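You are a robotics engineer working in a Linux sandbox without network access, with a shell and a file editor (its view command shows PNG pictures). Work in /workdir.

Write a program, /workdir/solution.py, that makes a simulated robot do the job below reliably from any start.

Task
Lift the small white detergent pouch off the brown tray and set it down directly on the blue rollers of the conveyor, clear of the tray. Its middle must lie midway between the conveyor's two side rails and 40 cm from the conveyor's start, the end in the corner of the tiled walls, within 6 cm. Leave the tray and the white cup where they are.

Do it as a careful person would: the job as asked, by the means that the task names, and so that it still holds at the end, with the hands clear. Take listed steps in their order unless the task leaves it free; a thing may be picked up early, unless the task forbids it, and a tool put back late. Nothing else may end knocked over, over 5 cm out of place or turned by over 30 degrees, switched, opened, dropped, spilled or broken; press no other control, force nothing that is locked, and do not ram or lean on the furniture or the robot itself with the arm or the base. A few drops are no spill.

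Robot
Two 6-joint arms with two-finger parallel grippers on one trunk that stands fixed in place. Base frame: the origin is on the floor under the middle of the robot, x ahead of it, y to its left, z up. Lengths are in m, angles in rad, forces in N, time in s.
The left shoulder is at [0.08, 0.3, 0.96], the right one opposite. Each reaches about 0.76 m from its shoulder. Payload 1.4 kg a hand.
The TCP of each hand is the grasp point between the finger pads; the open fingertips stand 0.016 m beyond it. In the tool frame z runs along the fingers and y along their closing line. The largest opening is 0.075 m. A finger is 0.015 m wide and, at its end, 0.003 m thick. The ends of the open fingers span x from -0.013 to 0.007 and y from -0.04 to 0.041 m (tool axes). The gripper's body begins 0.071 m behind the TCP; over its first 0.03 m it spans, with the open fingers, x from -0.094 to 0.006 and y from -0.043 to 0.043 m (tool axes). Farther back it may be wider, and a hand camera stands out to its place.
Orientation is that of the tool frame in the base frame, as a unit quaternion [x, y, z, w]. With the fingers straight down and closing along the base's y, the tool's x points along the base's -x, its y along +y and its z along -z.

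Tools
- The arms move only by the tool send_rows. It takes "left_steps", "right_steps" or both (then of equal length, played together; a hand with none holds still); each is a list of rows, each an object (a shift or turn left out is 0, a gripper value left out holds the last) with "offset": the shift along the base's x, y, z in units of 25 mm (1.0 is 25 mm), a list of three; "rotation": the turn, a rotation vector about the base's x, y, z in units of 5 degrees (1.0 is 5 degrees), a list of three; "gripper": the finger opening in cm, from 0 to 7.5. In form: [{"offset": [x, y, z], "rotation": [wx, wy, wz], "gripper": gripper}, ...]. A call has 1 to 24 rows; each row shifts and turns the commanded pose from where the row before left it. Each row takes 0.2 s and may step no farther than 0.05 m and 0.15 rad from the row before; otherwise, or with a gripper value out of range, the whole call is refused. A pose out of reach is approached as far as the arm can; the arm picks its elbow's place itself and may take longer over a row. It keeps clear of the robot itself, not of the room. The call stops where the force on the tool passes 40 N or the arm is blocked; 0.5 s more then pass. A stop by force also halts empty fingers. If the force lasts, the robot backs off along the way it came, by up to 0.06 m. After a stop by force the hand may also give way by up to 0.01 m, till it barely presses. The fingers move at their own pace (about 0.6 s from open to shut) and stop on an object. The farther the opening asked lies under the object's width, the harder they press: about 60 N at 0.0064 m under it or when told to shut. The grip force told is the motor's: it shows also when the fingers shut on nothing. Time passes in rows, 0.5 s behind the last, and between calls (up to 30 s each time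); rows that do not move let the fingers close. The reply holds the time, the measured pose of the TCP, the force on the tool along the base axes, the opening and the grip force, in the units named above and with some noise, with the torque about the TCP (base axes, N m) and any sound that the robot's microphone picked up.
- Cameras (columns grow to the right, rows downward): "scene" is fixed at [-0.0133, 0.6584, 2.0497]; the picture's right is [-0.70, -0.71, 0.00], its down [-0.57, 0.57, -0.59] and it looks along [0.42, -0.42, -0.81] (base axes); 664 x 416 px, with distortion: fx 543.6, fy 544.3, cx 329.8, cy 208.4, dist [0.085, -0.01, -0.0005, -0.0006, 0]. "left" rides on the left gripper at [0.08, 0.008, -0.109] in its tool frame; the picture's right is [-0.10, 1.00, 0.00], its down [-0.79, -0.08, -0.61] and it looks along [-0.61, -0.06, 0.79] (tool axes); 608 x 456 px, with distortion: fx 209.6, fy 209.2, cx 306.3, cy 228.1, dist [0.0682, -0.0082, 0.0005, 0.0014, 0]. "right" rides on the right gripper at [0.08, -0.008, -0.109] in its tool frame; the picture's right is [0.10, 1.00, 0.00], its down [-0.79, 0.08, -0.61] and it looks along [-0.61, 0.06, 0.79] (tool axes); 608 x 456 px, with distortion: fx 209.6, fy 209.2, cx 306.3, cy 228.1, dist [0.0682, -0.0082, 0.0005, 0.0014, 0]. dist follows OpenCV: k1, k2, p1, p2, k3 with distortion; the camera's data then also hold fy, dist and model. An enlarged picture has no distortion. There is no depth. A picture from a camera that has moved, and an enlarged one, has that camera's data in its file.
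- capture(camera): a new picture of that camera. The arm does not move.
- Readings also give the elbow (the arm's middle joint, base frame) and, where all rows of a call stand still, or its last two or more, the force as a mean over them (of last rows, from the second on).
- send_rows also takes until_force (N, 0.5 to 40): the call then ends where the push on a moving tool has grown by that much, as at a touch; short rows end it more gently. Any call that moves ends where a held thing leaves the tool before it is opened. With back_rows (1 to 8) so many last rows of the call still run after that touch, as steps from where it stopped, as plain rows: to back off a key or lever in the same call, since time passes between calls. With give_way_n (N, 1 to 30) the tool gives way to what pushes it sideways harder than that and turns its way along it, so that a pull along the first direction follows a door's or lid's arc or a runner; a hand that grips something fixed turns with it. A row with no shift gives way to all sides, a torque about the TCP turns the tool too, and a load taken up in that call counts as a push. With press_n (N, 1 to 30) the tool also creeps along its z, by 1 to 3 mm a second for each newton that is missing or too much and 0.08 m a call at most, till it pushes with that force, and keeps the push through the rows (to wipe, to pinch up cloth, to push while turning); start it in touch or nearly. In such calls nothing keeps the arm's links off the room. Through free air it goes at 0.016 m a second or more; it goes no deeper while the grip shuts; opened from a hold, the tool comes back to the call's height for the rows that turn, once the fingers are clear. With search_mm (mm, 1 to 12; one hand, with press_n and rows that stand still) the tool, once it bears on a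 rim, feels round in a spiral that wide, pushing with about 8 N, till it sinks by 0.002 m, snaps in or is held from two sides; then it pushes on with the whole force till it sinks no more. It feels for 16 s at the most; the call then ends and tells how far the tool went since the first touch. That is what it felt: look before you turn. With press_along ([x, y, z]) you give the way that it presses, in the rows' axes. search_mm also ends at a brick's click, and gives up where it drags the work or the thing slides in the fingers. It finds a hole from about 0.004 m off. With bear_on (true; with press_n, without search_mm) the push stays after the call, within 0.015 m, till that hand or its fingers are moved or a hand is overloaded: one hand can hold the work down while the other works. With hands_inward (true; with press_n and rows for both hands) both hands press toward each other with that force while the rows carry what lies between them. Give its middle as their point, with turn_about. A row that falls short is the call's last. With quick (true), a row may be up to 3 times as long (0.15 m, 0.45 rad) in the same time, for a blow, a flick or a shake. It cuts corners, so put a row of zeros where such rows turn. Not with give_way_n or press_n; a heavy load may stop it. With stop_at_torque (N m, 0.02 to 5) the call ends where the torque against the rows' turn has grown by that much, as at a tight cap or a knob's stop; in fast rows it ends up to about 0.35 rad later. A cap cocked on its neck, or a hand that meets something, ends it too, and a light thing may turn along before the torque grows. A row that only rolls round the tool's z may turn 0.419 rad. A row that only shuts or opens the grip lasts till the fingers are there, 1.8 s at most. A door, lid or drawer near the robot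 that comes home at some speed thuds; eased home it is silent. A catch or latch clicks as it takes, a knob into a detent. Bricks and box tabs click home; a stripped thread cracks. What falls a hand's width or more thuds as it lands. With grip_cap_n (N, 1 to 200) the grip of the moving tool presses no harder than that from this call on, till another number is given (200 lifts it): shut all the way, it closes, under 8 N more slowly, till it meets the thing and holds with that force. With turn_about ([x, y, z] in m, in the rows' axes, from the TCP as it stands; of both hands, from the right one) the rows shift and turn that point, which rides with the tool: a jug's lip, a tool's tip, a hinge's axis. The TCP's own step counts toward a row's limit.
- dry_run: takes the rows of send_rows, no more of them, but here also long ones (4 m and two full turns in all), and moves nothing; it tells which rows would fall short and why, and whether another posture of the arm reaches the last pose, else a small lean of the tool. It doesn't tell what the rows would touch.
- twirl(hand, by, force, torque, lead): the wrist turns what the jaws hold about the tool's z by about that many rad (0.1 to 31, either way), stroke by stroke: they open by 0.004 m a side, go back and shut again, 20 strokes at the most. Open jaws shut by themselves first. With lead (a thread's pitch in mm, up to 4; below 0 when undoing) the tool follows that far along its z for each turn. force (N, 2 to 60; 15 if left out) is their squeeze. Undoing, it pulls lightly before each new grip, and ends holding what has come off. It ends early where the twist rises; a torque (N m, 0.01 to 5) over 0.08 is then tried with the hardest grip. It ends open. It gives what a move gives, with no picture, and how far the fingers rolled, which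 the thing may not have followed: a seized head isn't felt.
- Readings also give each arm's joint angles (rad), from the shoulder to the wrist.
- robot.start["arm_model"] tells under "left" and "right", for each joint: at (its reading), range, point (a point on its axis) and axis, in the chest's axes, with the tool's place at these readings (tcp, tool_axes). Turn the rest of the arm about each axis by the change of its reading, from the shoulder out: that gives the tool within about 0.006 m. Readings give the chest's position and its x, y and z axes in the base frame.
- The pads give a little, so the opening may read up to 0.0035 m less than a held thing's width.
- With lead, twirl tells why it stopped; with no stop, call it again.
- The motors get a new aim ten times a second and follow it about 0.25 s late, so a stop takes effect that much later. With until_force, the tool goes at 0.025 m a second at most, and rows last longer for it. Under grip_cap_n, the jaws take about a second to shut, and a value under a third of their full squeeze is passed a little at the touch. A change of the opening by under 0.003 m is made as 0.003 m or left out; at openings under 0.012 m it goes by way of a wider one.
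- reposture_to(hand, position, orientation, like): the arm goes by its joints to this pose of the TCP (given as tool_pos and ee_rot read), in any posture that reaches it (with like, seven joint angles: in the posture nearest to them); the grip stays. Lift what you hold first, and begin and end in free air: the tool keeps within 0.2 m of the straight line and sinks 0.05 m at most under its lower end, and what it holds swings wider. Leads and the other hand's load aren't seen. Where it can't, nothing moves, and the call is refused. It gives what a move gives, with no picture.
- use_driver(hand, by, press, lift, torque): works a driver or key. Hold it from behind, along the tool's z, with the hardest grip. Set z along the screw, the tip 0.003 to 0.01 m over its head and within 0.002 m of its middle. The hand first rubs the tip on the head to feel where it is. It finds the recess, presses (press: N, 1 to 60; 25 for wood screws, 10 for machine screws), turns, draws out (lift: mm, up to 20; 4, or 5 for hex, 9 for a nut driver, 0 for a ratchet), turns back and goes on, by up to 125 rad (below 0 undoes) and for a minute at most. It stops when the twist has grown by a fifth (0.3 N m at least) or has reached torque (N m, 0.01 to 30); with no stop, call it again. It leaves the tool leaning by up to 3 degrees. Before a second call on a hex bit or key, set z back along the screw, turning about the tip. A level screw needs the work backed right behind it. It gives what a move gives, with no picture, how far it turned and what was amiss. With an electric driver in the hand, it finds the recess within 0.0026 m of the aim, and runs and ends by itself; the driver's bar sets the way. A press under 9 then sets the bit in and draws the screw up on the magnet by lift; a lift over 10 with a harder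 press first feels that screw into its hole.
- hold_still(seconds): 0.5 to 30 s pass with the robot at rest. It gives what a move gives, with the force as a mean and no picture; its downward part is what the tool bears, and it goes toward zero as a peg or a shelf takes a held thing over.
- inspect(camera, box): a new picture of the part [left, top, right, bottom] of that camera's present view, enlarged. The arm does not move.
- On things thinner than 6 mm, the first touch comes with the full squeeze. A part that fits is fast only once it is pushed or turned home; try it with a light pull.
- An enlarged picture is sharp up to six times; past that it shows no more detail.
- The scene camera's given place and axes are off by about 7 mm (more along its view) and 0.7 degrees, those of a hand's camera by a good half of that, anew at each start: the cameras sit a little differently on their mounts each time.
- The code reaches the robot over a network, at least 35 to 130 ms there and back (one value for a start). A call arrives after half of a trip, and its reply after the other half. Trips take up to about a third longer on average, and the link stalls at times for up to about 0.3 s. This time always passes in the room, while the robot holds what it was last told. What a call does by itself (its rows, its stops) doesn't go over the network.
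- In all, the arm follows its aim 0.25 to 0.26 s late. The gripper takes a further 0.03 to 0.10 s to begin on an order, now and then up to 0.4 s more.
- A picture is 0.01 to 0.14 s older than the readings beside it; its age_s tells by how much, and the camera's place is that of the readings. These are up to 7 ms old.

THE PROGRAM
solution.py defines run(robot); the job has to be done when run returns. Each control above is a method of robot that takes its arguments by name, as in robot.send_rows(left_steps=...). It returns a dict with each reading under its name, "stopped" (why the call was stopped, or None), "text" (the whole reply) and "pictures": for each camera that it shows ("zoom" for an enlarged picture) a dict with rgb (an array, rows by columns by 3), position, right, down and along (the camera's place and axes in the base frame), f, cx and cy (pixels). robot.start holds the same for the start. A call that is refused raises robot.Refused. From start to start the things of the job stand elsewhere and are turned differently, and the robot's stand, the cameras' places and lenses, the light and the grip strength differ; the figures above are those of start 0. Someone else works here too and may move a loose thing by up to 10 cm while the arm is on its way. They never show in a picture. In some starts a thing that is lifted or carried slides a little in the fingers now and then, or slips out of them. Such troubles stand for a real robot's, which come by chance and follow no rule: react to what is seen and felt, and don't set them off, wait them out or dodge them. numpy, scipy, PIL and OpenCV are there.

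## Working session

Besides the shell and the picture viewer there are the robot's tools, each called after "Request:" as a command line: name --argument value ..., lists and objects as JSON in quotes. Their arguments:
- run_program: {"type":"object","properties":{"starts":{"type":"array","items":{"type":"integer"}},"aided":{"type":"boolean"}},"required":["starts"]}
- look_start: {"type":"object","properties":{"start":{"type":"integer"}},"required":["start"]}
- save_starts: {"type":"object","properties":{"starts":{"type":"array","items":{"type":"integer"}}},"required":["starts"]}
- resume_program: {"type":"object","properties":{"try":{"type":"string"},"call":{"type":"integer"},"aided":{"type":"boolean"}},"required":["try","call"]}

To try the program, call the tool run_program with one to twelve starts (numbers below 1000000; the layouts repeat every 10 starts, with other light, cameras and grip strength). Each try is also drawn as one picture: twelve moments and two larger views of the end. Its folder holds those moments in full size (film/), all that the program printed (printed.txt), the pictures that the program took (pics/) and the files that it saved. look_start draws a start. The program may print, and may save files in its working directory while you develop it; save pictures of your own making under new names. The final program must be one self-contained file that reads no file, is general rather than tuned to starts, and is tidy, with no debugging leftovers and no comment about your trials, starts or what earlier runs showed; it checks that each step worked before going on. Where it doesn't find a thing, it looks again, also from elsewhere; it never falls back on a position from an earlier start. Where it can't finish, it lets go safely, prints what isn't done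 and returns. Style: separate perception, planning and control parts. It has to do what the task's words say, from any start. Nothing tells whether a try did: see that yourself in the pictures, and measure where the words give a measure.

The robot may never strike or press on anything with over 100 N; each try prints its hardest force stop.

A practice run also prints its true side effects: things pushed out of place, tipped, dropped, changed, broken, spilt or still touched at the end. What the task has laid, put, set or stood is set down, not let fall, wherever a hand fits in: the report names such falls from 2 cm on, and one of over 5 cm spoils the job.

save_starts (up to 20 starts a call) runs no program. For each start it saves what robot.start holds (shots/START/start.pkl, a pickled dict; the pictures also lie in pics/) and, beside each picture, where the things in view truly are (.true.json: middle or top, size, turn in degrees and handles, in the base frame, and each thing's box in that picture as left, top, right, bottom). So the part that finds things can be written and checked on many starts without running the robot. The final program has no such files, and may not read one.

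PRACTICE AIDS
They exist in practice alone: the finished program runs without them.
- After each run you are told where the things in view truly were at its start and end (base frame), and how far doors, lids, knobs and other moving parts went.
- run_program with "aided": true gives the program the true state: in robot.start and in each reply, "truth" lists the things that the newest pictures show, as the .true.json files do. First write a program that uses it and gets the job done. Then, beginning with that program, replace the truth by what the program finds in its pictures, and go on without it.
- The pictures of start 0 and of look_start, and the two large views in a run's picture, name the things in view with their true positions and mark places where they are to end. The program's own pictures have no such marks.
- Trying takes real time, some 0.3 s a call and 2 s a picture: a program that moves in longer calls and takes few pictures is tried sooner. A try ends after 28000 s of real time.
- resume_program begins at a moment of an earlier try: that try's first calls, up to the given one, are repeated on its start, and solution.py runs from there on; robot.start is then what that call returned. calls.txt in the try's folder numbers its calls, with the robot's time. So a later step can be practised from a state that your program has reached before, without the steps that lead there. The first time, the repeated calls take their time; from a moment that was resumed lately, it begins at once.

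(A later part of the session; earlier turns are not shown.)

```bash
cd /workdir; ls; ls runs; cat dev/build.sh; wc -l dev/p*.py; cat dev/p1_head.py dev/p2_perc.py
```

```text
dev
pics
runs
shots
solution.py
start0
002_start12
002_start2
002_start7
003_start1
004_start1
005_start2
006_start3
006_start6
007_start10
007_start15
007_start6
#!/bin/bash
cd /workdir; cat dev/p1_head.py dev/p2_perc.py dev/p3_plan.py dev/p4_ctl.py > dev/clean.py
cp dev/clean.py solution.py; for x in "$@"; do cat dev/$x.py >> solution.py; done
python3 -c "import solution"
  100 dev/p1_head.py
  236 dev/p2_perc.py
  122 dev/p3_plan.py
  244 dev/p4_ctl.py
   22 dev/park.py
  724 total
"""Move the detergent pouch from its tray onto the rollers of the conveyor.

The pouch is wider than the jaws open, but soft: the open jaws are pressed onto its
top and shut, which pinches it. Lengths are in m and angles in rad, in the base frame.
"""
from dataclasses import dataclass, field, replace

import cv2
import numpy as np
from scipy import ndimage
from scipy.optimize import least_squares
from scipy.spatial.transform import Rotation

HANDS = ("right", "left")
UP = np.array([0.0, 0.0, 1.0])

# The job.
GOAL_FROM_START = 0.40
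GOAL_TOLERANCE = 0.06

# Sizes of the equipment.
ROLLER_TOP = 0.87
ROLLER_RADIUS = 0.021
ROLLER_LENGTH = 0.33
ROLLER_SPACING = 0.068
FRAME_OVERHANG = 0.05           # from the first roller's axis to the conveyor's start
TRAY_RIM = ROLLER_TOP + 0.02
POUCH_SIZE = np.array([0.133, 0.095, 0.052])
POUCH_MIDDLE = ROLLER_TOP + POUCH_SIZE[2] / 2


def unit(angle):
    """The horizontal direction at this angle from the base's x."""
    return np.array([np.cos(angle), np.sin(angle)])


def heading(vector):
    return np.arctan2(vector[1], vector[0])


def lifted(xy, z):
    """Points of the plan, put at a height."""
    xy = np.asarray(xy, float)
    return np.concatenate([xy, np.full(xy.shape[:-1] + (1,), z)], axis=-1)


# --------------------------------------------------------------------------- kinematics

class ArmModel:
    """Forward and inverse kinematics of one arm."""

    def __init__(self, start, hand):
        model = start["arm_model"][hand]
        chest, origin = np.array(start["chest axes"]), np.array(start["chest position"])
        axes = np.array(model["axis"], float) @ chest
        self.used = np.linalg.norm(axes, axis=1) > 0.5
        self.axes = axes[self.used] / np.linalg.norm(axes[self.used], axis=1, keepdims=True)
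        self.points = (np.array(model["point"]) @ chest + origin)[self.used]
        self.rest = np.array(model["at"])[self.used]
        self.limits = np.array(model["range"])[self.used]
        self.tcp = np.array(model["tcp"]) @ chest + origin
        self.tool = Rotation.from_matrix((np.array(model["tool_axes"]) @ chest).T).as_matrix()
        self.base = self.points[0, :2]

    def forward(self, joints):
        """The TCP, the tool's axes, and each joint's point and axis."""
        turn, shift, points, axes = np.eye(3), np.zeros(3), [], []
        for point, axis, angle in zip(self.points, self.axes, joints - self.rest):
            points.append(turn @ point + shift)
            axes.append(turn @ axis)
            turn = turn @ cv2.Rodrigues(axis * angle)[0]
            shift = points[-1] - turn @ point
        return turn @ self.tcp + shift, turn @ self.tool, np.array(points), np.array(axes)

    def reaches(self, position, tool):
        """Whether the pose is reached with a bent elbow and all joints off their stops."""
        low, high = self.limits[:, 0] + 0.05, self.limits[:, 1] - 0.05
        low[2] += 0.45
        joints = self.rest.copy()
        for _ in range(40):
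            tcp, axes_now, points, axes = self.forward(joints)
            turn = cv2.Rodrigues(tool @ axes_now.T)[0].ravel()
            error = np.concatenate([position - tcp, 0.2 * turn])
            if np.linalg.norm(error) < 0.002:
                return True
            jacobian = np.hstack([np.cross(axes, tcp - points), 0.2 * axes]).T
            step = np.linalg.solve(jacobian.T @ jacobian + 1e-4 * np.eye(6), jacobian.T @ error)
            joints = np.clip(joints + step * min(1.0, 0.4 / np.abs(step).max()), low, high)
        return False

    def balls(self, readings):
        """Balls (middle, radius) that cover the arm and its hand."""
        tcp, tool, points, _ = self.forward(np.array(readings)[self.used])
        palm = tcp + tool @ [-0.044, 0.0, -0.085]
        links = [(points[1], points[2], 0.05), (points[2], points[3], 0.05),
                 (points[3], palm, 0.06), (palm, tcp, 0.045)]
        return [(a + share * (b - a), radius)
                for a, b, radius in links for share in np.linspace(0.0, 1.0, 7)]


# --------------------------------------------------------------------------- perception

CELL = 0.0025
PLAN_CORNER = np.array([0.2, -0.9])
PLAN = PLAN_CORNER + CELL * np.stack(np.mgrid[0:320, 0:720], axis=-1)


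def disc(diameter):
    size = int(diameter / CELL) | 1
    return cv2.getStructuringElement(cv2.MORPH_ELLIPSE, (size, size))


def opened(mask, diameter):
    return cv2.morphologyEx(mask.astype(np.uint8), cv2.MORPH_OPEN, disc(diameter)) > 0


def grown(mask, distance):
    return cv2.distanceTransform((~mask).astype(np.uint8), cv2.DIST_L2, 5) * CELL <= distance


def around(xy, radius):
    return np.linalg.norm(PLAN - xy, axis=-1) < radius


def inside(polygon):
    corners = np.round((polygon - PLAN_CORNER) / CELL)[..., ::-1].astype(np.int32)
    return cv2.fillConvexPoly(np.zeros(PLAN.shape[:2], np.uint8), corners, 1) > 0


class TopView:
    """A picture laid out on the horizontal plane at height z, cell by cell of PLAN."""

    def __init__(self, picture, z, balls):
        self.eye, self.z = np.array(picture["position"]), z
        rays = lifted(PLAN, z) - self.eye
        rays /= np.linalg.norm(rays, axis=-1, keepdims=True)
        depth = np.maximum(rays @ picture["along"], 1e-3)
        x, y = rays @ picture["right"] / depth, rays @ picture["down"] / depth
        k1, k2, p1, p2, k3 = picture.get("dist", np.zeros(5))
        r2 = np.minimum(x * x + y * y, 4.0)
        radial = 1 + r2 * (k1 + r2 * (k2 + r2 * k3))
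        column = picture["cx"] + picture["f"] * (x * radial + 2 * p1 * x * y + p2 * (r2 + 2 * x * x))
        row = picture["cy"] + picture.get("fy", picture["f"]) * (
            y * radial + 2 * p2 * x * y + p1 * (r2 + 2 * y * y))
        height, width = picture["rgb"].shape[:2]
        self.seen = (r2 < 4.0) & (column > 1) & (column < width - 2) & (row > 1) & (row < height - 2)
        for middle, radius in balls:
            towards = middle - self.eye
            self.seen &= rays @ towards < np.sqrt(max(towards @ towards - radius ** 2, 0.0))
        smooth = cv2.GaussianBlur(np.ascontiguousarray(picture["rgb"]), (0, 0), 0.6)
        rgb = cv2.remap(smooth, column.astype(np.float32), row.astype(np.float32), cv2.INTER_LINEAR)
        red, green, blue = np.moveaxis(rgb.astype(float), -1, 0)
        self.brightness = rgb.max(axis=-1).astype(float)
        self.saturation = np.ptp(rgb, axis=-1) / (self.brightness + 8.0)
        self.blue = self.seen & (blue > green) & (green > red) & (self.saturation > 0.33)
        self.brown = self.seen & (red > 1.15 * green) & (green > blue) & (self.saturation > 0.3)
        self.blueness = np.where(self.blue, blue - red, 0.0)


@dataclass
class Conveyor:
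    start: np.ndarray       # midway between the rails, at the start
    along: np.ndarray       # the direction from the start to the other end
    scale: float            # true length per length in the view, along the conveyor

    @property
    def across(self):
        """The direction from the front rail to the back rail."""
        return np.array([-self.along[1], self.along[0]])

    def coordinates(self, xy):
        """The distance from the start, and that from the middle line."""
        relative = np.asarray(xy) - self.start
        return relative @ self.along * self.scale, relative @ self.across

    def between_rails(self, margin=0.0):
        distance, aside = self.coordinates(PLAN)
        return (distance > 0) & (np.abs(aside) < ROLLER_LENGTH / 2 + margin)

    def point(self, distance):
        """The point of the middle line at this distance from the start."""
        return self.start + distance / self.scale * self.along

    def true_shift(self, shift):
        """What a shift in the view really amounts to."""
        return shift + (self.scale - 1) * (shift @ self.along) * self.along


@dataclass
class Pouch:
    middle: np.ndarray
    yaw: float              # of its long side
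    size: np.ndarray = field(default_factory=lambda: POUCH_SIZE[:2])
    score: float = 1.0      # 0 to 1: how well its outline was matched
    rise: float = 0.0       # how much higher than a pouch on the conveyor it lies for the hand

    @property
    def outline(self):
        return self.middle + pillow(self.yaw, *self.size)[:, :2]


def stripe_frequency(view):
    """Rollers per metre in the view, as a vector that points to the robot's right; or None."""
    size = 1536
    power = np.abs(np.fft.rfft2(view.blueness[::2, ::2], (size, size))) ** 2
    waves = np.stack(np.meshgrid(np.fft.fftfreq(size, 2 * CELL), np.fft.rfftfreq(size, 2 * CELL),
                                 indexing="ij"), axis=-1)
    power[np.abs(np.linalg.norm(waves, axis=-1) * ROLLER_SPACING - 1) > 0.2] = 0
    if power.max() == 0:
        return None
    peak = np.linalg.norm(waves - waves.reshape(-1, 2)[power.argmax()], axis=-1) < 0.7
    return -np.average(waves[peak], axis=0, weights=power[peak] ** 3)


def find_conveyor(view):
    """The conveyor, or None. Facing its wall, the end in the corner is the left one."""
    frequency = stripe_frequency(view)
    if frequency is None:
        return None
    along = frequency / np.linalg.norm(frequency)
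    across = np.array([-along[1], along[0]])
    distances, asides = np.arange(-0.9, 0.9, CELL), np.arange(0.1, 1.1, CELL)
    cells = (distances[:, None, None] * along + asides[:, None] * across - PLAN_CORNER) / CELL
    blueness, seen = (ndimage.map_coordinates(layer.astype(float), np.moveaxis(cells, -1, 0), order=0)
                      for layer in (view.blueness, view.seen))

    # The rollers span from rail to rail; their reflection in the back rail is much dimmer.
    brightest = ndimage.uniform_filter1d(np.sort(blueness, axis=0)[-40:].mean(axis=0), 3)
    length = int(ROLLER_LENGTH / CELL)
    middle = ndimage.uniform_filter1d(brightest, length, mode="constant").argmax()
    runs, _ = ndimage.label(brightest > 0.55 * np.median(brightest[max(middle - length // 2, 0):][:length]))
    span = np.flatnonzero(runs == runs[middle])
    if runs[middle] == 0 or abs(len(span) * CELL - ROLLER_LENGTH) > 0.05:
        return None

    # The first roller's outer edge counts only if the stretch before it is in view.
    inner = span[len(span) // 8:-len(span) // 8]
    in_view = seen[:, inner].sum(axis=1)
    blue_share = (blueness[:, inner] > 0.25 * brightest[middle]).sum(axis=1) / np.maximum(in_view, 15)
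    rollers = np.flatnonzero(ndimage.binary_opening(blue_share > 0.5, np.ones(6)))
    if len(rollers) == 0:
        return None
    before = in_view[max(rollers[0] - int(0.05 / CELL), 0):rollers[0]]
    if len(before) == 0 or before.min() < 15:
        return None
    edge = distances[rollers[0]] - CELL / 2
    run, rise = edge - view.eye[:2] @ along, view.eye[2] - view.z
    first_axis = edge + (ROLLER_RADIUS * np.hypot(run, rise) + (view.z - ROLLER_TOP + ROLLER_RADIUS) * run) / rise
    return Conveyor((first_axis - FRAME_OVERHANG) * along + asides[span].mean() * across, along,
                    np.linalg.norm(frequency) * ROLLER_SPACING)


def find_tray(view, conveyor):
    """The corners of the tray's outline, or None."""
    labels, count = ndimage.label(opened(view.brown & conveyor.between_rails(0.02), 0.015))
    if count == 0:
        return None
    areas = np.bincount(labels.ravel())[1:] * CELL ** 2
    if areas.max() < 0.015:
        return None
    return cv2.convexHull(PLAN[labels == areas.argmax() + 1].astype(np.float32))


def distance_from_tray(tray, points):
    """That of the nearest point; negative over the tray."""
    return min(-cv2.pointPolygonTest(tray, (float(x), float(y)), True) for x, y in points)


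def pillow(yaw, length, width):
    """Points on the rounded box that stands for the pouch, from its middle."""
    turn, up = np.meshgrid(np.linspace(0, 2 * np.pi, 32, endpoint=False), np.linspace(-1.4, 1.4, 9))
    x, y = np.sign(unit(turn)) * np.abs(unit(turn)) ** 0.55 * np.cos(up) ** 0.7
    z = np.sign(up) * np.abs(np.sin(up)) ** 0.7
    points = np.stack([x * length, y * width, z * POUCH_SIZE[2]], axis=-1).reshape(-1, 3) / 2
    return Rotation.from_rotvec(yaw * UP).apply(points)


def outside_outline(view, shape, xy):
    """How far points lie outside the outline that a pouch of this shape has in the view."""
    rays = lifted(shape[:2], POUCH_MIDDLE) + pillow(*shape[2:]) - view.eye
    shadow = view.eye[:2] + rays[:, :2] * (view.z - view.eye[2]) / rays[:, 2:]
    normals = unit(np.linspace(0, 2 * np.pi, 48, endpoint=False))
    return (xy @ normals - (shadow @ normals).max(axis=0)).max(axis=-1)


def fit_pouch(view, core):
    """Fit the pouch to the white patch around core, by its edges against tray and rollers."""
    level = np.median(view.brightness[core])
    white = view.seen & (view.saturation < 0.27) & (view.brightness > 0.42 * level)
    patch = ndimage.binary_propagation(core, mask=opened(white, 0.035) & grown(core, 0.04))
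    ground = view.blue | view.brown | (view.seen & (view.brightness < 0.3 * level))
    edge = PLAN[patch & ~ndimage.binary_erosion(patch) & grown(ground, 0.006)]
    if len(edge) < 40:
        return None

    def misfit(shape):
        return np.concatenate([outside_outline(view, shape, edge), 2.0 * (shape[3:] - POUCH_SIZE[:2])])

    middle = PLAN[core].mean(axis=0)
    fits = [least_squares(misfit, [*middle, yaw, *POUCH_SIZE[:2]], loss="soft_l1", f_scale=0.003,
                          x_scale=[0.01, 0.01, 0.2, 0.01, 0.01], max_nfev=30)
            for yaw in (0.0, np.pi / 3, -np.pi / 3)]
    shape = min(fits, key=lambda fit: fit.cost).x
    matched = edge[np.abs(outside_outline(view, shape, edge)) < 0.007] - shape[:2]
    sectors = np.unique(np.floor(heading(matched.T) / np.pi * 12))
    near = grown(core, 0.1) & view.seen
    within = outside_outline(view, shape, PLAN[near]) < -0.005
    filled = white[near][within].mean() if within.any() else 0.0
    sized = np.abs(shape[3:] / POUCH_SIZE[:2] - 1).max() < 0.4
    return Pouch(shape[:2], shape[2], shape[3:], sized * len(sectors) / 24 * filled ** 3)


def find_pouch(view, conveyor, region):
    """The white thing in this region of the plan that best has the pouch's outline, or None."""
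    pale = view.seen & (view.saturation < 0.25) & conveyor.between_rails(0.01) & grown(region, 0.06)
    level = cv2.erode(np.where(pale, view.brightness, 0.0), disc(0.035)).max()
    labels, count = ndimage.label(opened(pale & (view.brightness > 0.68 * level), 0.04))
    found = [fit_pouch(view, labels == label) for label in range(1, count + 1)]
    found = [pouch for pouch in found
             if pouch is not None and pouch.score > 0.45 and region[around(pouch.middle, 0.004)].any()]
    return max(found, key=lambda pouch: pouch.score, default=None)


def ranged(pouch, view, size):
    """A sighting moved along its ray till the pouch has its known size.

    The hand's camera is tilted by some degrees against its reading, but so are the fingers:
    direction and apparent breadth give the pouch's place for them whatever that tilt is.
    """
    ray = lifted(pouch.middle, POUCH_MIDDLE) - view.eye
    sideways = unit(heading(ray) + np.pi / 2)
    known, apparent = (np.ptp(pillow(pouch.yaw, *sides)[:, :2] @ sideways) for sides in (size, pouch.size))
    middle = view.eye + np.clip(known / apparent, 0.85, 1.18) * ray
    return Pouch(middle[:2], pouch.yaw, size, pouch.score, middle[2] - POUCH_MIDDLE)
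```

```bash
cd /workdir; cat dev/p3_plan.py dev/p4_ctl.py
```

```text
@dataclass
class Scene:
    conveyor: Conveyor
    pouch: Pouch
    tray: np.ndarray | None

    @property
    def miss(self):
        """How far the pouch's middle is from where it has to lie."""
        distance, aside = self.conveyor.coordinates(self.pouch.middle)
        return np.hypot(distance - GOAL_FROM_START, aside)

    @property
    def gap_to_tray(self):
        return np.inf if self.tray is None else distance_from_tray(self.tray, self.pouch.outline)


# ----------------------------------------------------------------------------- planning

# Heights of the TCP.
TRAVEL_Z = ROLLER_TOP + 0.135
HOVER_Z = ROLLER_TOP + 0.105
PINCH_Z = ROLLER_TOP + 0.052    # about where the jaws come to rest on the pouch
PRESS_DEPTH = 0.02              # the soft arm, aimed so much deeper, presses with some 6 N
RIM_LIFT = 0.043                # above the pinch: the pouch just clears the tray's rim
ROLLER_LIFT = 0.028             # above the pinch: it just clears the rollers
LOAD_SAG = 0.025                # how far the arm sinks under the pouch
PINCH_LEAD = 0.012              # the fingertips' place ahead of the TCP, in the plan
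PITCHES = np.radians(np.arange(30, 61, 3))      # flatter, the hand's camera would touch the conveyor


@dataclass
class Slant:
    """Fingers swung up from straight down by pitch, towards yaw; their closing line is level."""
    yaw: float
    pitch: float

    @property
    def tool(self):
        return Rotation.from_euler("yz", [-self.pitch, self.yaw]).as_matrix() @ np.diag([-1.0, 1.0, -1.0])

    def over(self, xy, z, back=0.0):
        """The pose that has the fingertips over xy, or so far back from there."""
        return lifted(xy - (PINCH_LEAD + back) * unit(self.yaw), z), self.tool


@dataclass
class Plan:
    hand: str
    pick: Slant
    place: Slant
    target: np.ndarray
    cost: float


def choose_target(scene):
    """Where to lay the pouch, in the scene's view.

    The rollers turn freely, so the pouch only stays put between two of them: aim near
    the gap next to the goal, or near the next best one if the tray is in the way.
    """
    gaps = FRAME_OVERHANG + ROLLER_SPACING * (np.arange(20) + 0.5)
    targets = [scene.conveyor.point(gap + 0.3 * (GOAL_FROM_START - gap))
               for gap in sorted(gaps, key=lambda gap: abs(gap - GOAL_FROM_START))[:2]]
    if scene.tray is not None and distance_from_tray(scene.tray, targets[:1]) < POUCH_SIZE[0] / 2 + 0.02:
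        return max(targets, key=lambda target: distance_from_tray(scene.tray, [target]))
    return targets[0]


def plan_place(arm, target, across):
    """The steepest slant that reaches the target, or else a point a little short of it."""
    for shortfall in np.arange(0.0, 0.046, 0.005):
        point = target - shortfall * across
        slants = [Slant(heading(point - arm.base), pitch) for pitch in PITCHES]
        height = PINCH_Z + ROLLER_LIFT + LOAD_SAG
        if arm.reaches(*slants[-1].over(point, height)):
            return next(slant for slant in slants if arm.reaches(*slant.over(point, height))), point
    return None


def plan_pick(arm, pouch, pitch_wanted):
    """A slant that shuts the jaws across the pouch and is pitched much as for the placing."""
    outward = heading(pouch.middle - arm.base)
    options = []
    for swing in np.radians(np.arange(-50, 51, 10)):
        askew = (outward + swing - pouch.yaw + np.pi / 2) % np.pi - np.pi / 2
        for pitch in PITCHES:
            cost = askew ** 2 + 0.3 * swing ** 2 + 2.0 * (pitch - pitch_wanted) ** 2
            options.append((cost, Slant(outward + swing, pitch)))
    for cost, slant in sorted(options, key=lambda option: option[0]):
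        if all(arm.reaches(*slant.over(pouch.middle, z)) for z in (TRAVEL_Z, PINCH_Z - PRESS_DEPTH)):
            return slant, cost
    return None


def plan_transfer(arms, pouch, target, across):
    """The best way for one of these arms to take the pouch to the target, or None."""
    plans = []
    for hand, arm in arms.items():
        placing = plan_place(arm, target, across)
        if placing is None:
            continue
        place, point = placing
        picking = plan_pick(arm, pouch, min(place.pitch - 0.1, 0.8))
        if picking is not None:
            pick, cost = picking
            plans.append(Plan(hand, pick, place, point, cost + 10.0 * np.linalg.norm(point - target)))
    return min(plans, key=lambda plan: plan.cost, default=None)


def parked_pose(arm, hand):
    """Drawn in and swung outward, out of the scene camera's way."""
    slant = Slant(0.45 if hand == "left" else -0.45, 0.35)
    return slant.over(arm.base + 0.225 * unit(slant.yaw), TRAVEL_Z)


def lookout_pose(arm, hand, swing):
    """High up in front of the conveyor, where the hand's camera overlooks it."""
    slant = Slant(swing if hand == "left" else -swing, 0.4)
    return slant.over(arm.base + 0.33 * unit(slant.yaw), TRAVEL_Z + 0.085)


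# ------------------------------------------------------------------------------ control

OPEN_CM = 7.5
GRIP_N = 60
FILM_WIDTH = 0.0008             # the least opening that tells of something in the jaws
FAST, SLOW = 0.03, 0.013        # m a row


class Setback(Exception):
    """A step did not work; the job goes on from a new look."""


class Arms:
    """Moves the hands and keeps the newest readings and the commanded poses."""

    def __init__(self, robot):
        self.robot = robot
        self.readings = robot.start
        self.models = {hand: ArmModel(robot.start, hand) for hand in HANDS}
        self.aim = {hand: self.pose(hand) for hand in HANDS}

    def pose(self, hand):
        return (np.array(self.readings[f"{hand}_tool_pos"]),
                Rotation.from_quat(self.readings[f"{hand}_ee_rot"]).as_matrix())

    def opening(self, hand):
        return self.readings[f"{hand}_grip_width"]

    def holds(self, hand):
        return FILM_WIDTH < self.opening(hand) < 0.06 and self.readings[f"{hand}_finger_force"] > 3.0

    def balls(self, without=None):
        return [ball for hand in HANDS if hand != without
                for ball in self.models[hand].balls(self.readings[f"{hand}_joint angles"])]

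    def send(self, rows, **options):
        try:
            self.readings = self.robot.send_rows(
                **{f"{hand}_steps": steps for hand, steps in rows.items()}, **options)
        except self.robot.Refused as refusal:
            raise Setback(f"a move was refused: {refusal}") from refusal
        if self.readings["stopped"]:
            self.aim.update({hand: self.pose(hand) for hand in rows})
            raise Setback(self.readings["stopped"])

    def move(self, poses, pace=FAST):
        """Command the hands to these poses on straight lines, starting and ending gently."""
        ways = {hand: (position - self.aim[hand][0],
                       Rotation.from_matrix(tool @ self.aim[hand][1].T).as_rotvec())
                for hand, (position, tool) in poses.items()}
        count = max(max(np.linalg.norm(shift) / pace, np.linalg.norm(turn) / 0.11)
                    for shift, turn in ways.values())
        shares = np.ones(int(np.ceil(count)) + 1)
        shares[[0, -1]] = 0.5
        shares /= shares.sum()
        for first in range(0, len(shares), 24):
            self.send({hand: [{"offset": (share * shift / 0.025).tolist(),
                               "rotation": (share * np.degrees(turn) / 5).tolist()}
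                              for share in shares[first:first + 24]]
                       for hand, (shift, turn) in ways.items()})
        self.aim.update(poses)

    def lag(self, hand):
        """How far the soft arm stays behind its command."""
        return np.clip(self.aim[hand][0] - self.pose(hand)[0], -0.045, 0.045)

    def settle(self, hand, pose, pace=FAST, allowance=np.zeros(3)):
        """Go to a pose, and make up once for what the arm falls short."""
        position, tool = pose
        self.move({hand: (position + allowance, tool)}, pace)
        if np.linalg.norm(self.pose(hand)[0] - position) > 0.006:
            self.move({hand: (position + self.lag(hand), tool)}, pace)

    def rise(self, hands, z, pace=FAST):
        low = {hand: (lifted(self.aim[hand][0][:2], z), self.aim[hand][1])
               for hand in hands if self.aim[hand][0][2] < z - 0.005}
        if low:
            self.move(low, pace)

    def shut(self, hand):
        self.send({hand: [{"gripper": 0.0}]}, grip_cap_n=GRIP_N)
        self.send({hand: [{"gripper": 0.0}]})

    def open(self, hand):
        for _ in range(3):
            if self.opening(hand) > 0.07:
                return
            self.send({hand: [{"gripper": OPEN_CM}]})
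        raise Setback("the jaws do not open")


class Job:
    """Look, plan, move the pouch and check the result, till it lies right."""

    ROUNDS = 10

    def __init__(self, robot):
        self.robot = robot
        self.arms = Arms(robot)
        self.whereabouts = np.zeros(PLAN.shape[:2], bool)   # where, off the tray, the pouch may have got to
        self.view_error = np.zeros(2)   # from a place in the survey to the same place for the hand
        self.close_sighting = None      # where the hand's camera saw the pouch, if that was a surprise

    def run(self):
        trouble = None
        for rounds_left in range(self.ROUNDS, -1, -1):
            try:
                self.withdraw()
                scene = self.survey()
                if scene.miss < (0.04 if rounds_left else GOAL_TOLERANCE) and scene.gap_to_tray > 0.003:
                    print(f"Done: the pouch lies {100 * scene.miss:.1f} cm from its goal, clear of the tray.")
                    return
                trouble = f"it lies {100 * scene.miss:.1f} cm from the goal"
                if rounds_left:
                    self.transfer(scene)
            except Setback as setback:
                trouble = setback
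                print(f"Looking again: {setback}.")
        print(f"Not done: the pouch is not known to lie at its goal, clear of the tray ({trouble}).")

    def views(self, camera):
        """A new picture, laid out at the height of the rollers and at that of the tray's rim."""
        picture = self.robot.capture(camera=camera)["pictures"][camera]
        balls = self.arms.balls(without=camera)
        return TopView(picture, ROLLER_TOP, balls), TopView(picture, TRAY_RIM, balls)

    def survey(self):
        """Find conveyor, tray and pouch: by the scene camera, or else by those of the hands."""
        conveyor, high_views = None, []
        for swing in (None, 0.0, -0.35, 0.35):
            if swing is not None:
                self.arms.move({hand: lookout_pose(arm, hand, swing)
                                for hand, arm in self.arms.models.items()})
            for camera in ("scene",) if swing is None else ("left", "right", "scene"):
                low, high = self.views(camera)
                high_views.append(high)
                conveyor = conveyor or find_conveyor(low)
            for view in high_views if conveyor else ():
                tray = find_tray(view, conveyor)
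                region = self.whereabouts if tray is None else self.whereabouts | grown(inside(tray), 0.03)
                pouch = find_pouch(view, conveyor, region)
                if pouch is not None:
                    self.whereabouts |= around(pouch.middle, 0.14)
                    return Scene(conveyor, pouch, tray)
        raise Setback(f"the {'pouch' if conveyor else 'conveyor'} is not to be seen")

    def transfer(self, scene):
        """One go at taking the pouch from where the scene has it to the goal."""
        if self.close_sighting is not None and np.linalg.norm(self.close_sighting - scene.pouch.middle) < 0.07:
            self.view_error = self.close_sighting - scene.pouch.middle
        self.close_sighting = None
        expected = replace(scene.pouch, middle=scene.pouch.middle + self.view_error)
        way = scene.conveyor.true_shift(choose_target(scene) - scene.pouch.middle)
        plan = self.plan(self.arms.models, expected, way, scene.conveyor)

        pouch = self.approach(plan, expected, scene.conveyor)
        if np.linalg.norm(pouch.middle - expected.middle) > 0.018:
            self.close_sighting = pouch.middle
            raise Setback("the pouch is not where it was seen")
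        self.view_error = pouch.middle - scene.pouch.middle
        plan = self.plan({plan.hand: self.arms.models[plan.hand]}, pouch, way, scene.conveyor)

        pinch_z = self.pinch(plan, pouch)
        for share in np.linspace(0.0, 1.0, 6):
            self.whereabouts |= around(scene.pouch.middle + share * way, 0.14)
        self.carry(plan, pouch, pinch_z)
        self.set_down(plan.hand, plan.place.over(plan.target, pinch_z))

    @staticmethod
    def plan(models, pouch, way, conveyor):
        plan = plan_transfer(models, pouch, pouch.middle + way, conveyor.across)
        if plan is None:
            raise Setback("no hand reaches both the pouch and the goal")
        return plan

    def approach(self, plan, expected, conveyor):
        """Close in on the pouch by the hand's camera; returns the last sighting."""
        pouch = expected
        for z, back in ((TRAVEL_Z + 0.005, 0.05), (HOVER_Z, 0.015)):
            self.arms.move({plan.hand: plan.pick.over(pouch.middle, z + max(pouch.rise, 0.0), back)})
            view = self.views(plan.hand)[1]
            sighting = find_pouch(view, conveyor, around(pouch.middle, 0.14))
            if sighting is None:
                raise Setback("the hand's camera does not see the pouch")
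            pouch = ranged(sighting, view, expected.size)
            if np.linalg.norm(pouch.middle - expected.middle) > 0.05:
                break
        return pouch

    def pinch(self, plan, pouch):
        """Press the open jaws onto the pouch and shut them; returns the height they did so at."""
        hand, likely_z = plan.hand, PINCH_Z + pouch.rise
        self.arms.settle(hand, plan.pick.over(pouch.middle, likely_z + 0.045))
        position, tool = self.arms.aim[hand]
        for extra in (0.0, 0.008, 0.016):
            self.arms.move({hand: (lifted(position[:2], likely_z - PRESS_DEPTH - extra), tool)}, SLOW)
            if -self.arms.lag(hand)[2] > 0.7 * PRESS_DEPTH:
                break
        self.arms.shut(hand)
        self.check_hold(hand)
        return self.arms.pose(hand)[0][2]

    def check_hold(self, hand):
        if not self.arms.holds(hand):
            raise Setback("the pouch is not in the jaws")

    def carry(self, plan, pouch, pinch_z):
        """Lift the pouch just over the tray's rim and take it to the target."""
        hand = plan.hand
        position, tool = plan.pick.over(pouch.middle, pinch_z + RIM_LIFT)
        self.arms.move({hand: (position + LOAD_SAG * UP + 0.01 * lifted(unit(plan.pick.yaw), 0.0), tool)}, SLOW)
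        self.check_hold(hand)
        way = plan.target - pouch.middle
        high_share = max(0.0, 1 - 0.03 / np.linalg.norm(way))
        for share, lift in ((high_share / 3, RIM_LIFT), (high_share * 2 / 3, RIM_LIFT),
                            (high_share, RIM_LIFT), (1.0, ROLLER_LIFT)):
            slant = Slant(plan.pick.yaw + share * (plan.place.yaw - plan.pick.yaw),
                          plan.pick.pitch + min(1.0, 1.3 * share) * (plan.place.pitch - plan.pick.pitch))
            position, tool = slant.over(pouch.middle + share * way, pinch_z + lift)
            self.arms.move({hand: (position + self.arms.lag(hand) * [0.5, 0.5, 1.0], tool)}, 1.5 * SLOW)
            self.check_hold(hand)

    def set_down(self, hand, pose):
        """Lower the pouch till the arm no longer sags under it, and let go."""
        position, tool = pose
        for extra in np.arange(0.004, 0.04, 0.007):
            self.arms.move({hand: (position - extra * UP, tool)}, SLOW)
            if self.arms.lag(hand)[2] < -0.002:
                break
        self.arms.open(hand)

    def withdraw(self):
        """Put down what is still held, go straight up, and park both arms."""
        for hand in HANDS:
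            if self.arms.holds(hand):
                position, tool = self.arms.pose(hand)
                self.set_down(hand, (lifted(position[:2], PINCH_Z + 0.01), tool))
            self.arms.open(hand)
        self.arms.rise(HANDS, TRAVEL_Z, 1.5 * SLOW)
        self.arms.move({hand: parked_pose(arm, hand) for hand, arm in self.arms.models.items()})


def run(robot):
    Job(robot).run()
```

```bash
cd /workdir; cat dev/harness.py; for d in runs/007_start*; do echo == $d; ls $d $d/pics; cat $d/printed.txt; done
```

```text
# ---- dev harness
import json as _json
_run = run
def _log(*a):
    with open('log.txt','a') as f: print(*a,file=f)
class _Spy:
    def __init__(s,r): s.r=r; s.start=r.start; s.Refused=r.Refused; s.n=0; s.last=r.start
    def __getattr__(s,k):
        f=getattr(s.r,k)
        def g(**kw):
            o=f(**kw); s.n+=1
            if k=='send_rows':
                s.last=o
                if 'truth' in o and o['right_finger_force']>3 and len(kw.get('right_steps',[]))>1:
                    t=[x for x in s.r.capture(camera='right')['truth'] if 'pouch' in x['name']]; _log('      held',t and t[0]['centre'])
                for h in HANDS:
                    if h+'_steps' in kw:
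                        R=Rotation.from_quat(o[h+'_ee_rot']).as_matrix()
                        _log(s.n,'t',o['time'],h,len(kw[h+'_steps']),o[h+'_tool_pos'],'yaw %.0f pitch %.0f'%(np.degrees(heading(R[:,2])),np.degrees(np.arccos(-R[2,2]))),'F',o[h+'_contact_force'],'w',o[h+'_grip_width'],o[h+'_finger_force'],o['stopped'] or '')
            if k=='capture':
                t=[x for x in o.get('truth',[]) if 'pouch' in x['name']]
                _log(s.n,'capture',kw,t and t[0]['centre'])
                with open('caps.jsonl','a') as fl: print(_json.dumps(dict(n=s.n,cam=kw['camera'],truth=o.get('truth'),joints={h:s.last[h+'_joint angles'] for h in HANDS})),file=fl)
            return o
        return g
def _wrap(name,fmt):
    f=globals()[name]
    def g(*a):
        o=f(*a); _log('   ',name,None if o is None else fmt(o)); return o
    globals()[name]=g
_wrap('find_pouch',lambda p:f'{np.round(p.middle,3)} yaw {np.degrees(p.yaw):.0f} size {np.round(p.size,3)} score {p.score:.2f}')
_wrap('ranged',lambda p:f'{np.round(p.middle,3)} rise {p.rise:.3f}')
_wrap('find_conveyor',lambda c:f'goal {np.round(c.point(0.4),3)} scale {c.scale:.3f}')
_wrap('plan_transfer',lambda p:f'{p.hand} pick {np.degrees([p.pick.yaw,p.pick.pitch]).round()} place {np.degrees([p.place.yaw,p.place.pitch]).round()} {p.target.round(3)}')
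def run(robot):
    _run(_Spy(robot))
== runs/007_start10
runs/007_start10:
calls.txt
caps.jsonl
film
film.png
log.txt
pics
printed.txt
solution.py

runs/007_start10/pics:
000_left.json
000_left.png
000_right.json
000_right.png
000_scene.json
000_scene.png
003_scene.json
003_scene.png
005_right.json
005_right.png
008_right.json
008_right.png
015_right.json
015_right.png
018_right.json
018_right.png
020_right.json
020_right.png
022_right.json
022_right.png
028_scene.json
028_scene.png
030_right.json
030_right.png
033_right.json
033_right.png
041_right.json
041_right.png
043_right.json
043_right.png
046_right.json
046_right.png
048_right.json
048_right.png
050_right.json
050_right.png
052_right.json
052_right.png
058_scene.json
058_scene.png
Looking again: stopped in row 5 (right hand): the held thing left the tool; the commanded pose is now the measured one.
Done: the pouch lies 1.8 cm from its goal, clear of the tray.
== runs/007_start15
runs/007_start15:
calls.txt
caps.jsonl
film
film.png
log.txt
pics
printed.txt
solution.py

runs/007_start15/pics:
000_left.json
000_left.png
000_right.json
000_right.png
000_scene.json
000_scene.png
003_scene.json
003_scene.png
005_right.json
005_right.png
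008_right.json
008_right.png
016_right.json
016_right.png
018_right.json
018_right.png
021_right.json
021_right.png
023_right.json
023_right.png
025_right.json
025_right.png
027_right.json
027_right.png
033_scene.json
033_scene.png
Done: the pouch lies 1.9 cm from its goal, clear of the tray.
== runs/007_start6
runs/007_start6:
calls.txt
caps.jsonl
film
film.png
log.txt
pics
printed.txt
solution.py

runs/007_start6/pics:
000_left.json
000_left.png
000_right.json
000_right.png
000_scene.json
000_scene.png
003_scene.json
003_scene.png
005_right.json
005_right.png
008_right.json
008_right.png
012_scene.json
012_scene.png
014_right.json
014_right.png
017_right.json
017_right.png
025_right.json
025_right.png
027_right.json
027_right.png
030_right.json
030_right.png
032_right.json
032_right.png
034_right.json
034_right.png
037_right.json
037_right.png
042_scene.json
042_scene.png
Looking again: the pouch is not where it was seen.
Done: the pouch lies 2.1 cm from its goal, clear of the tray.
```

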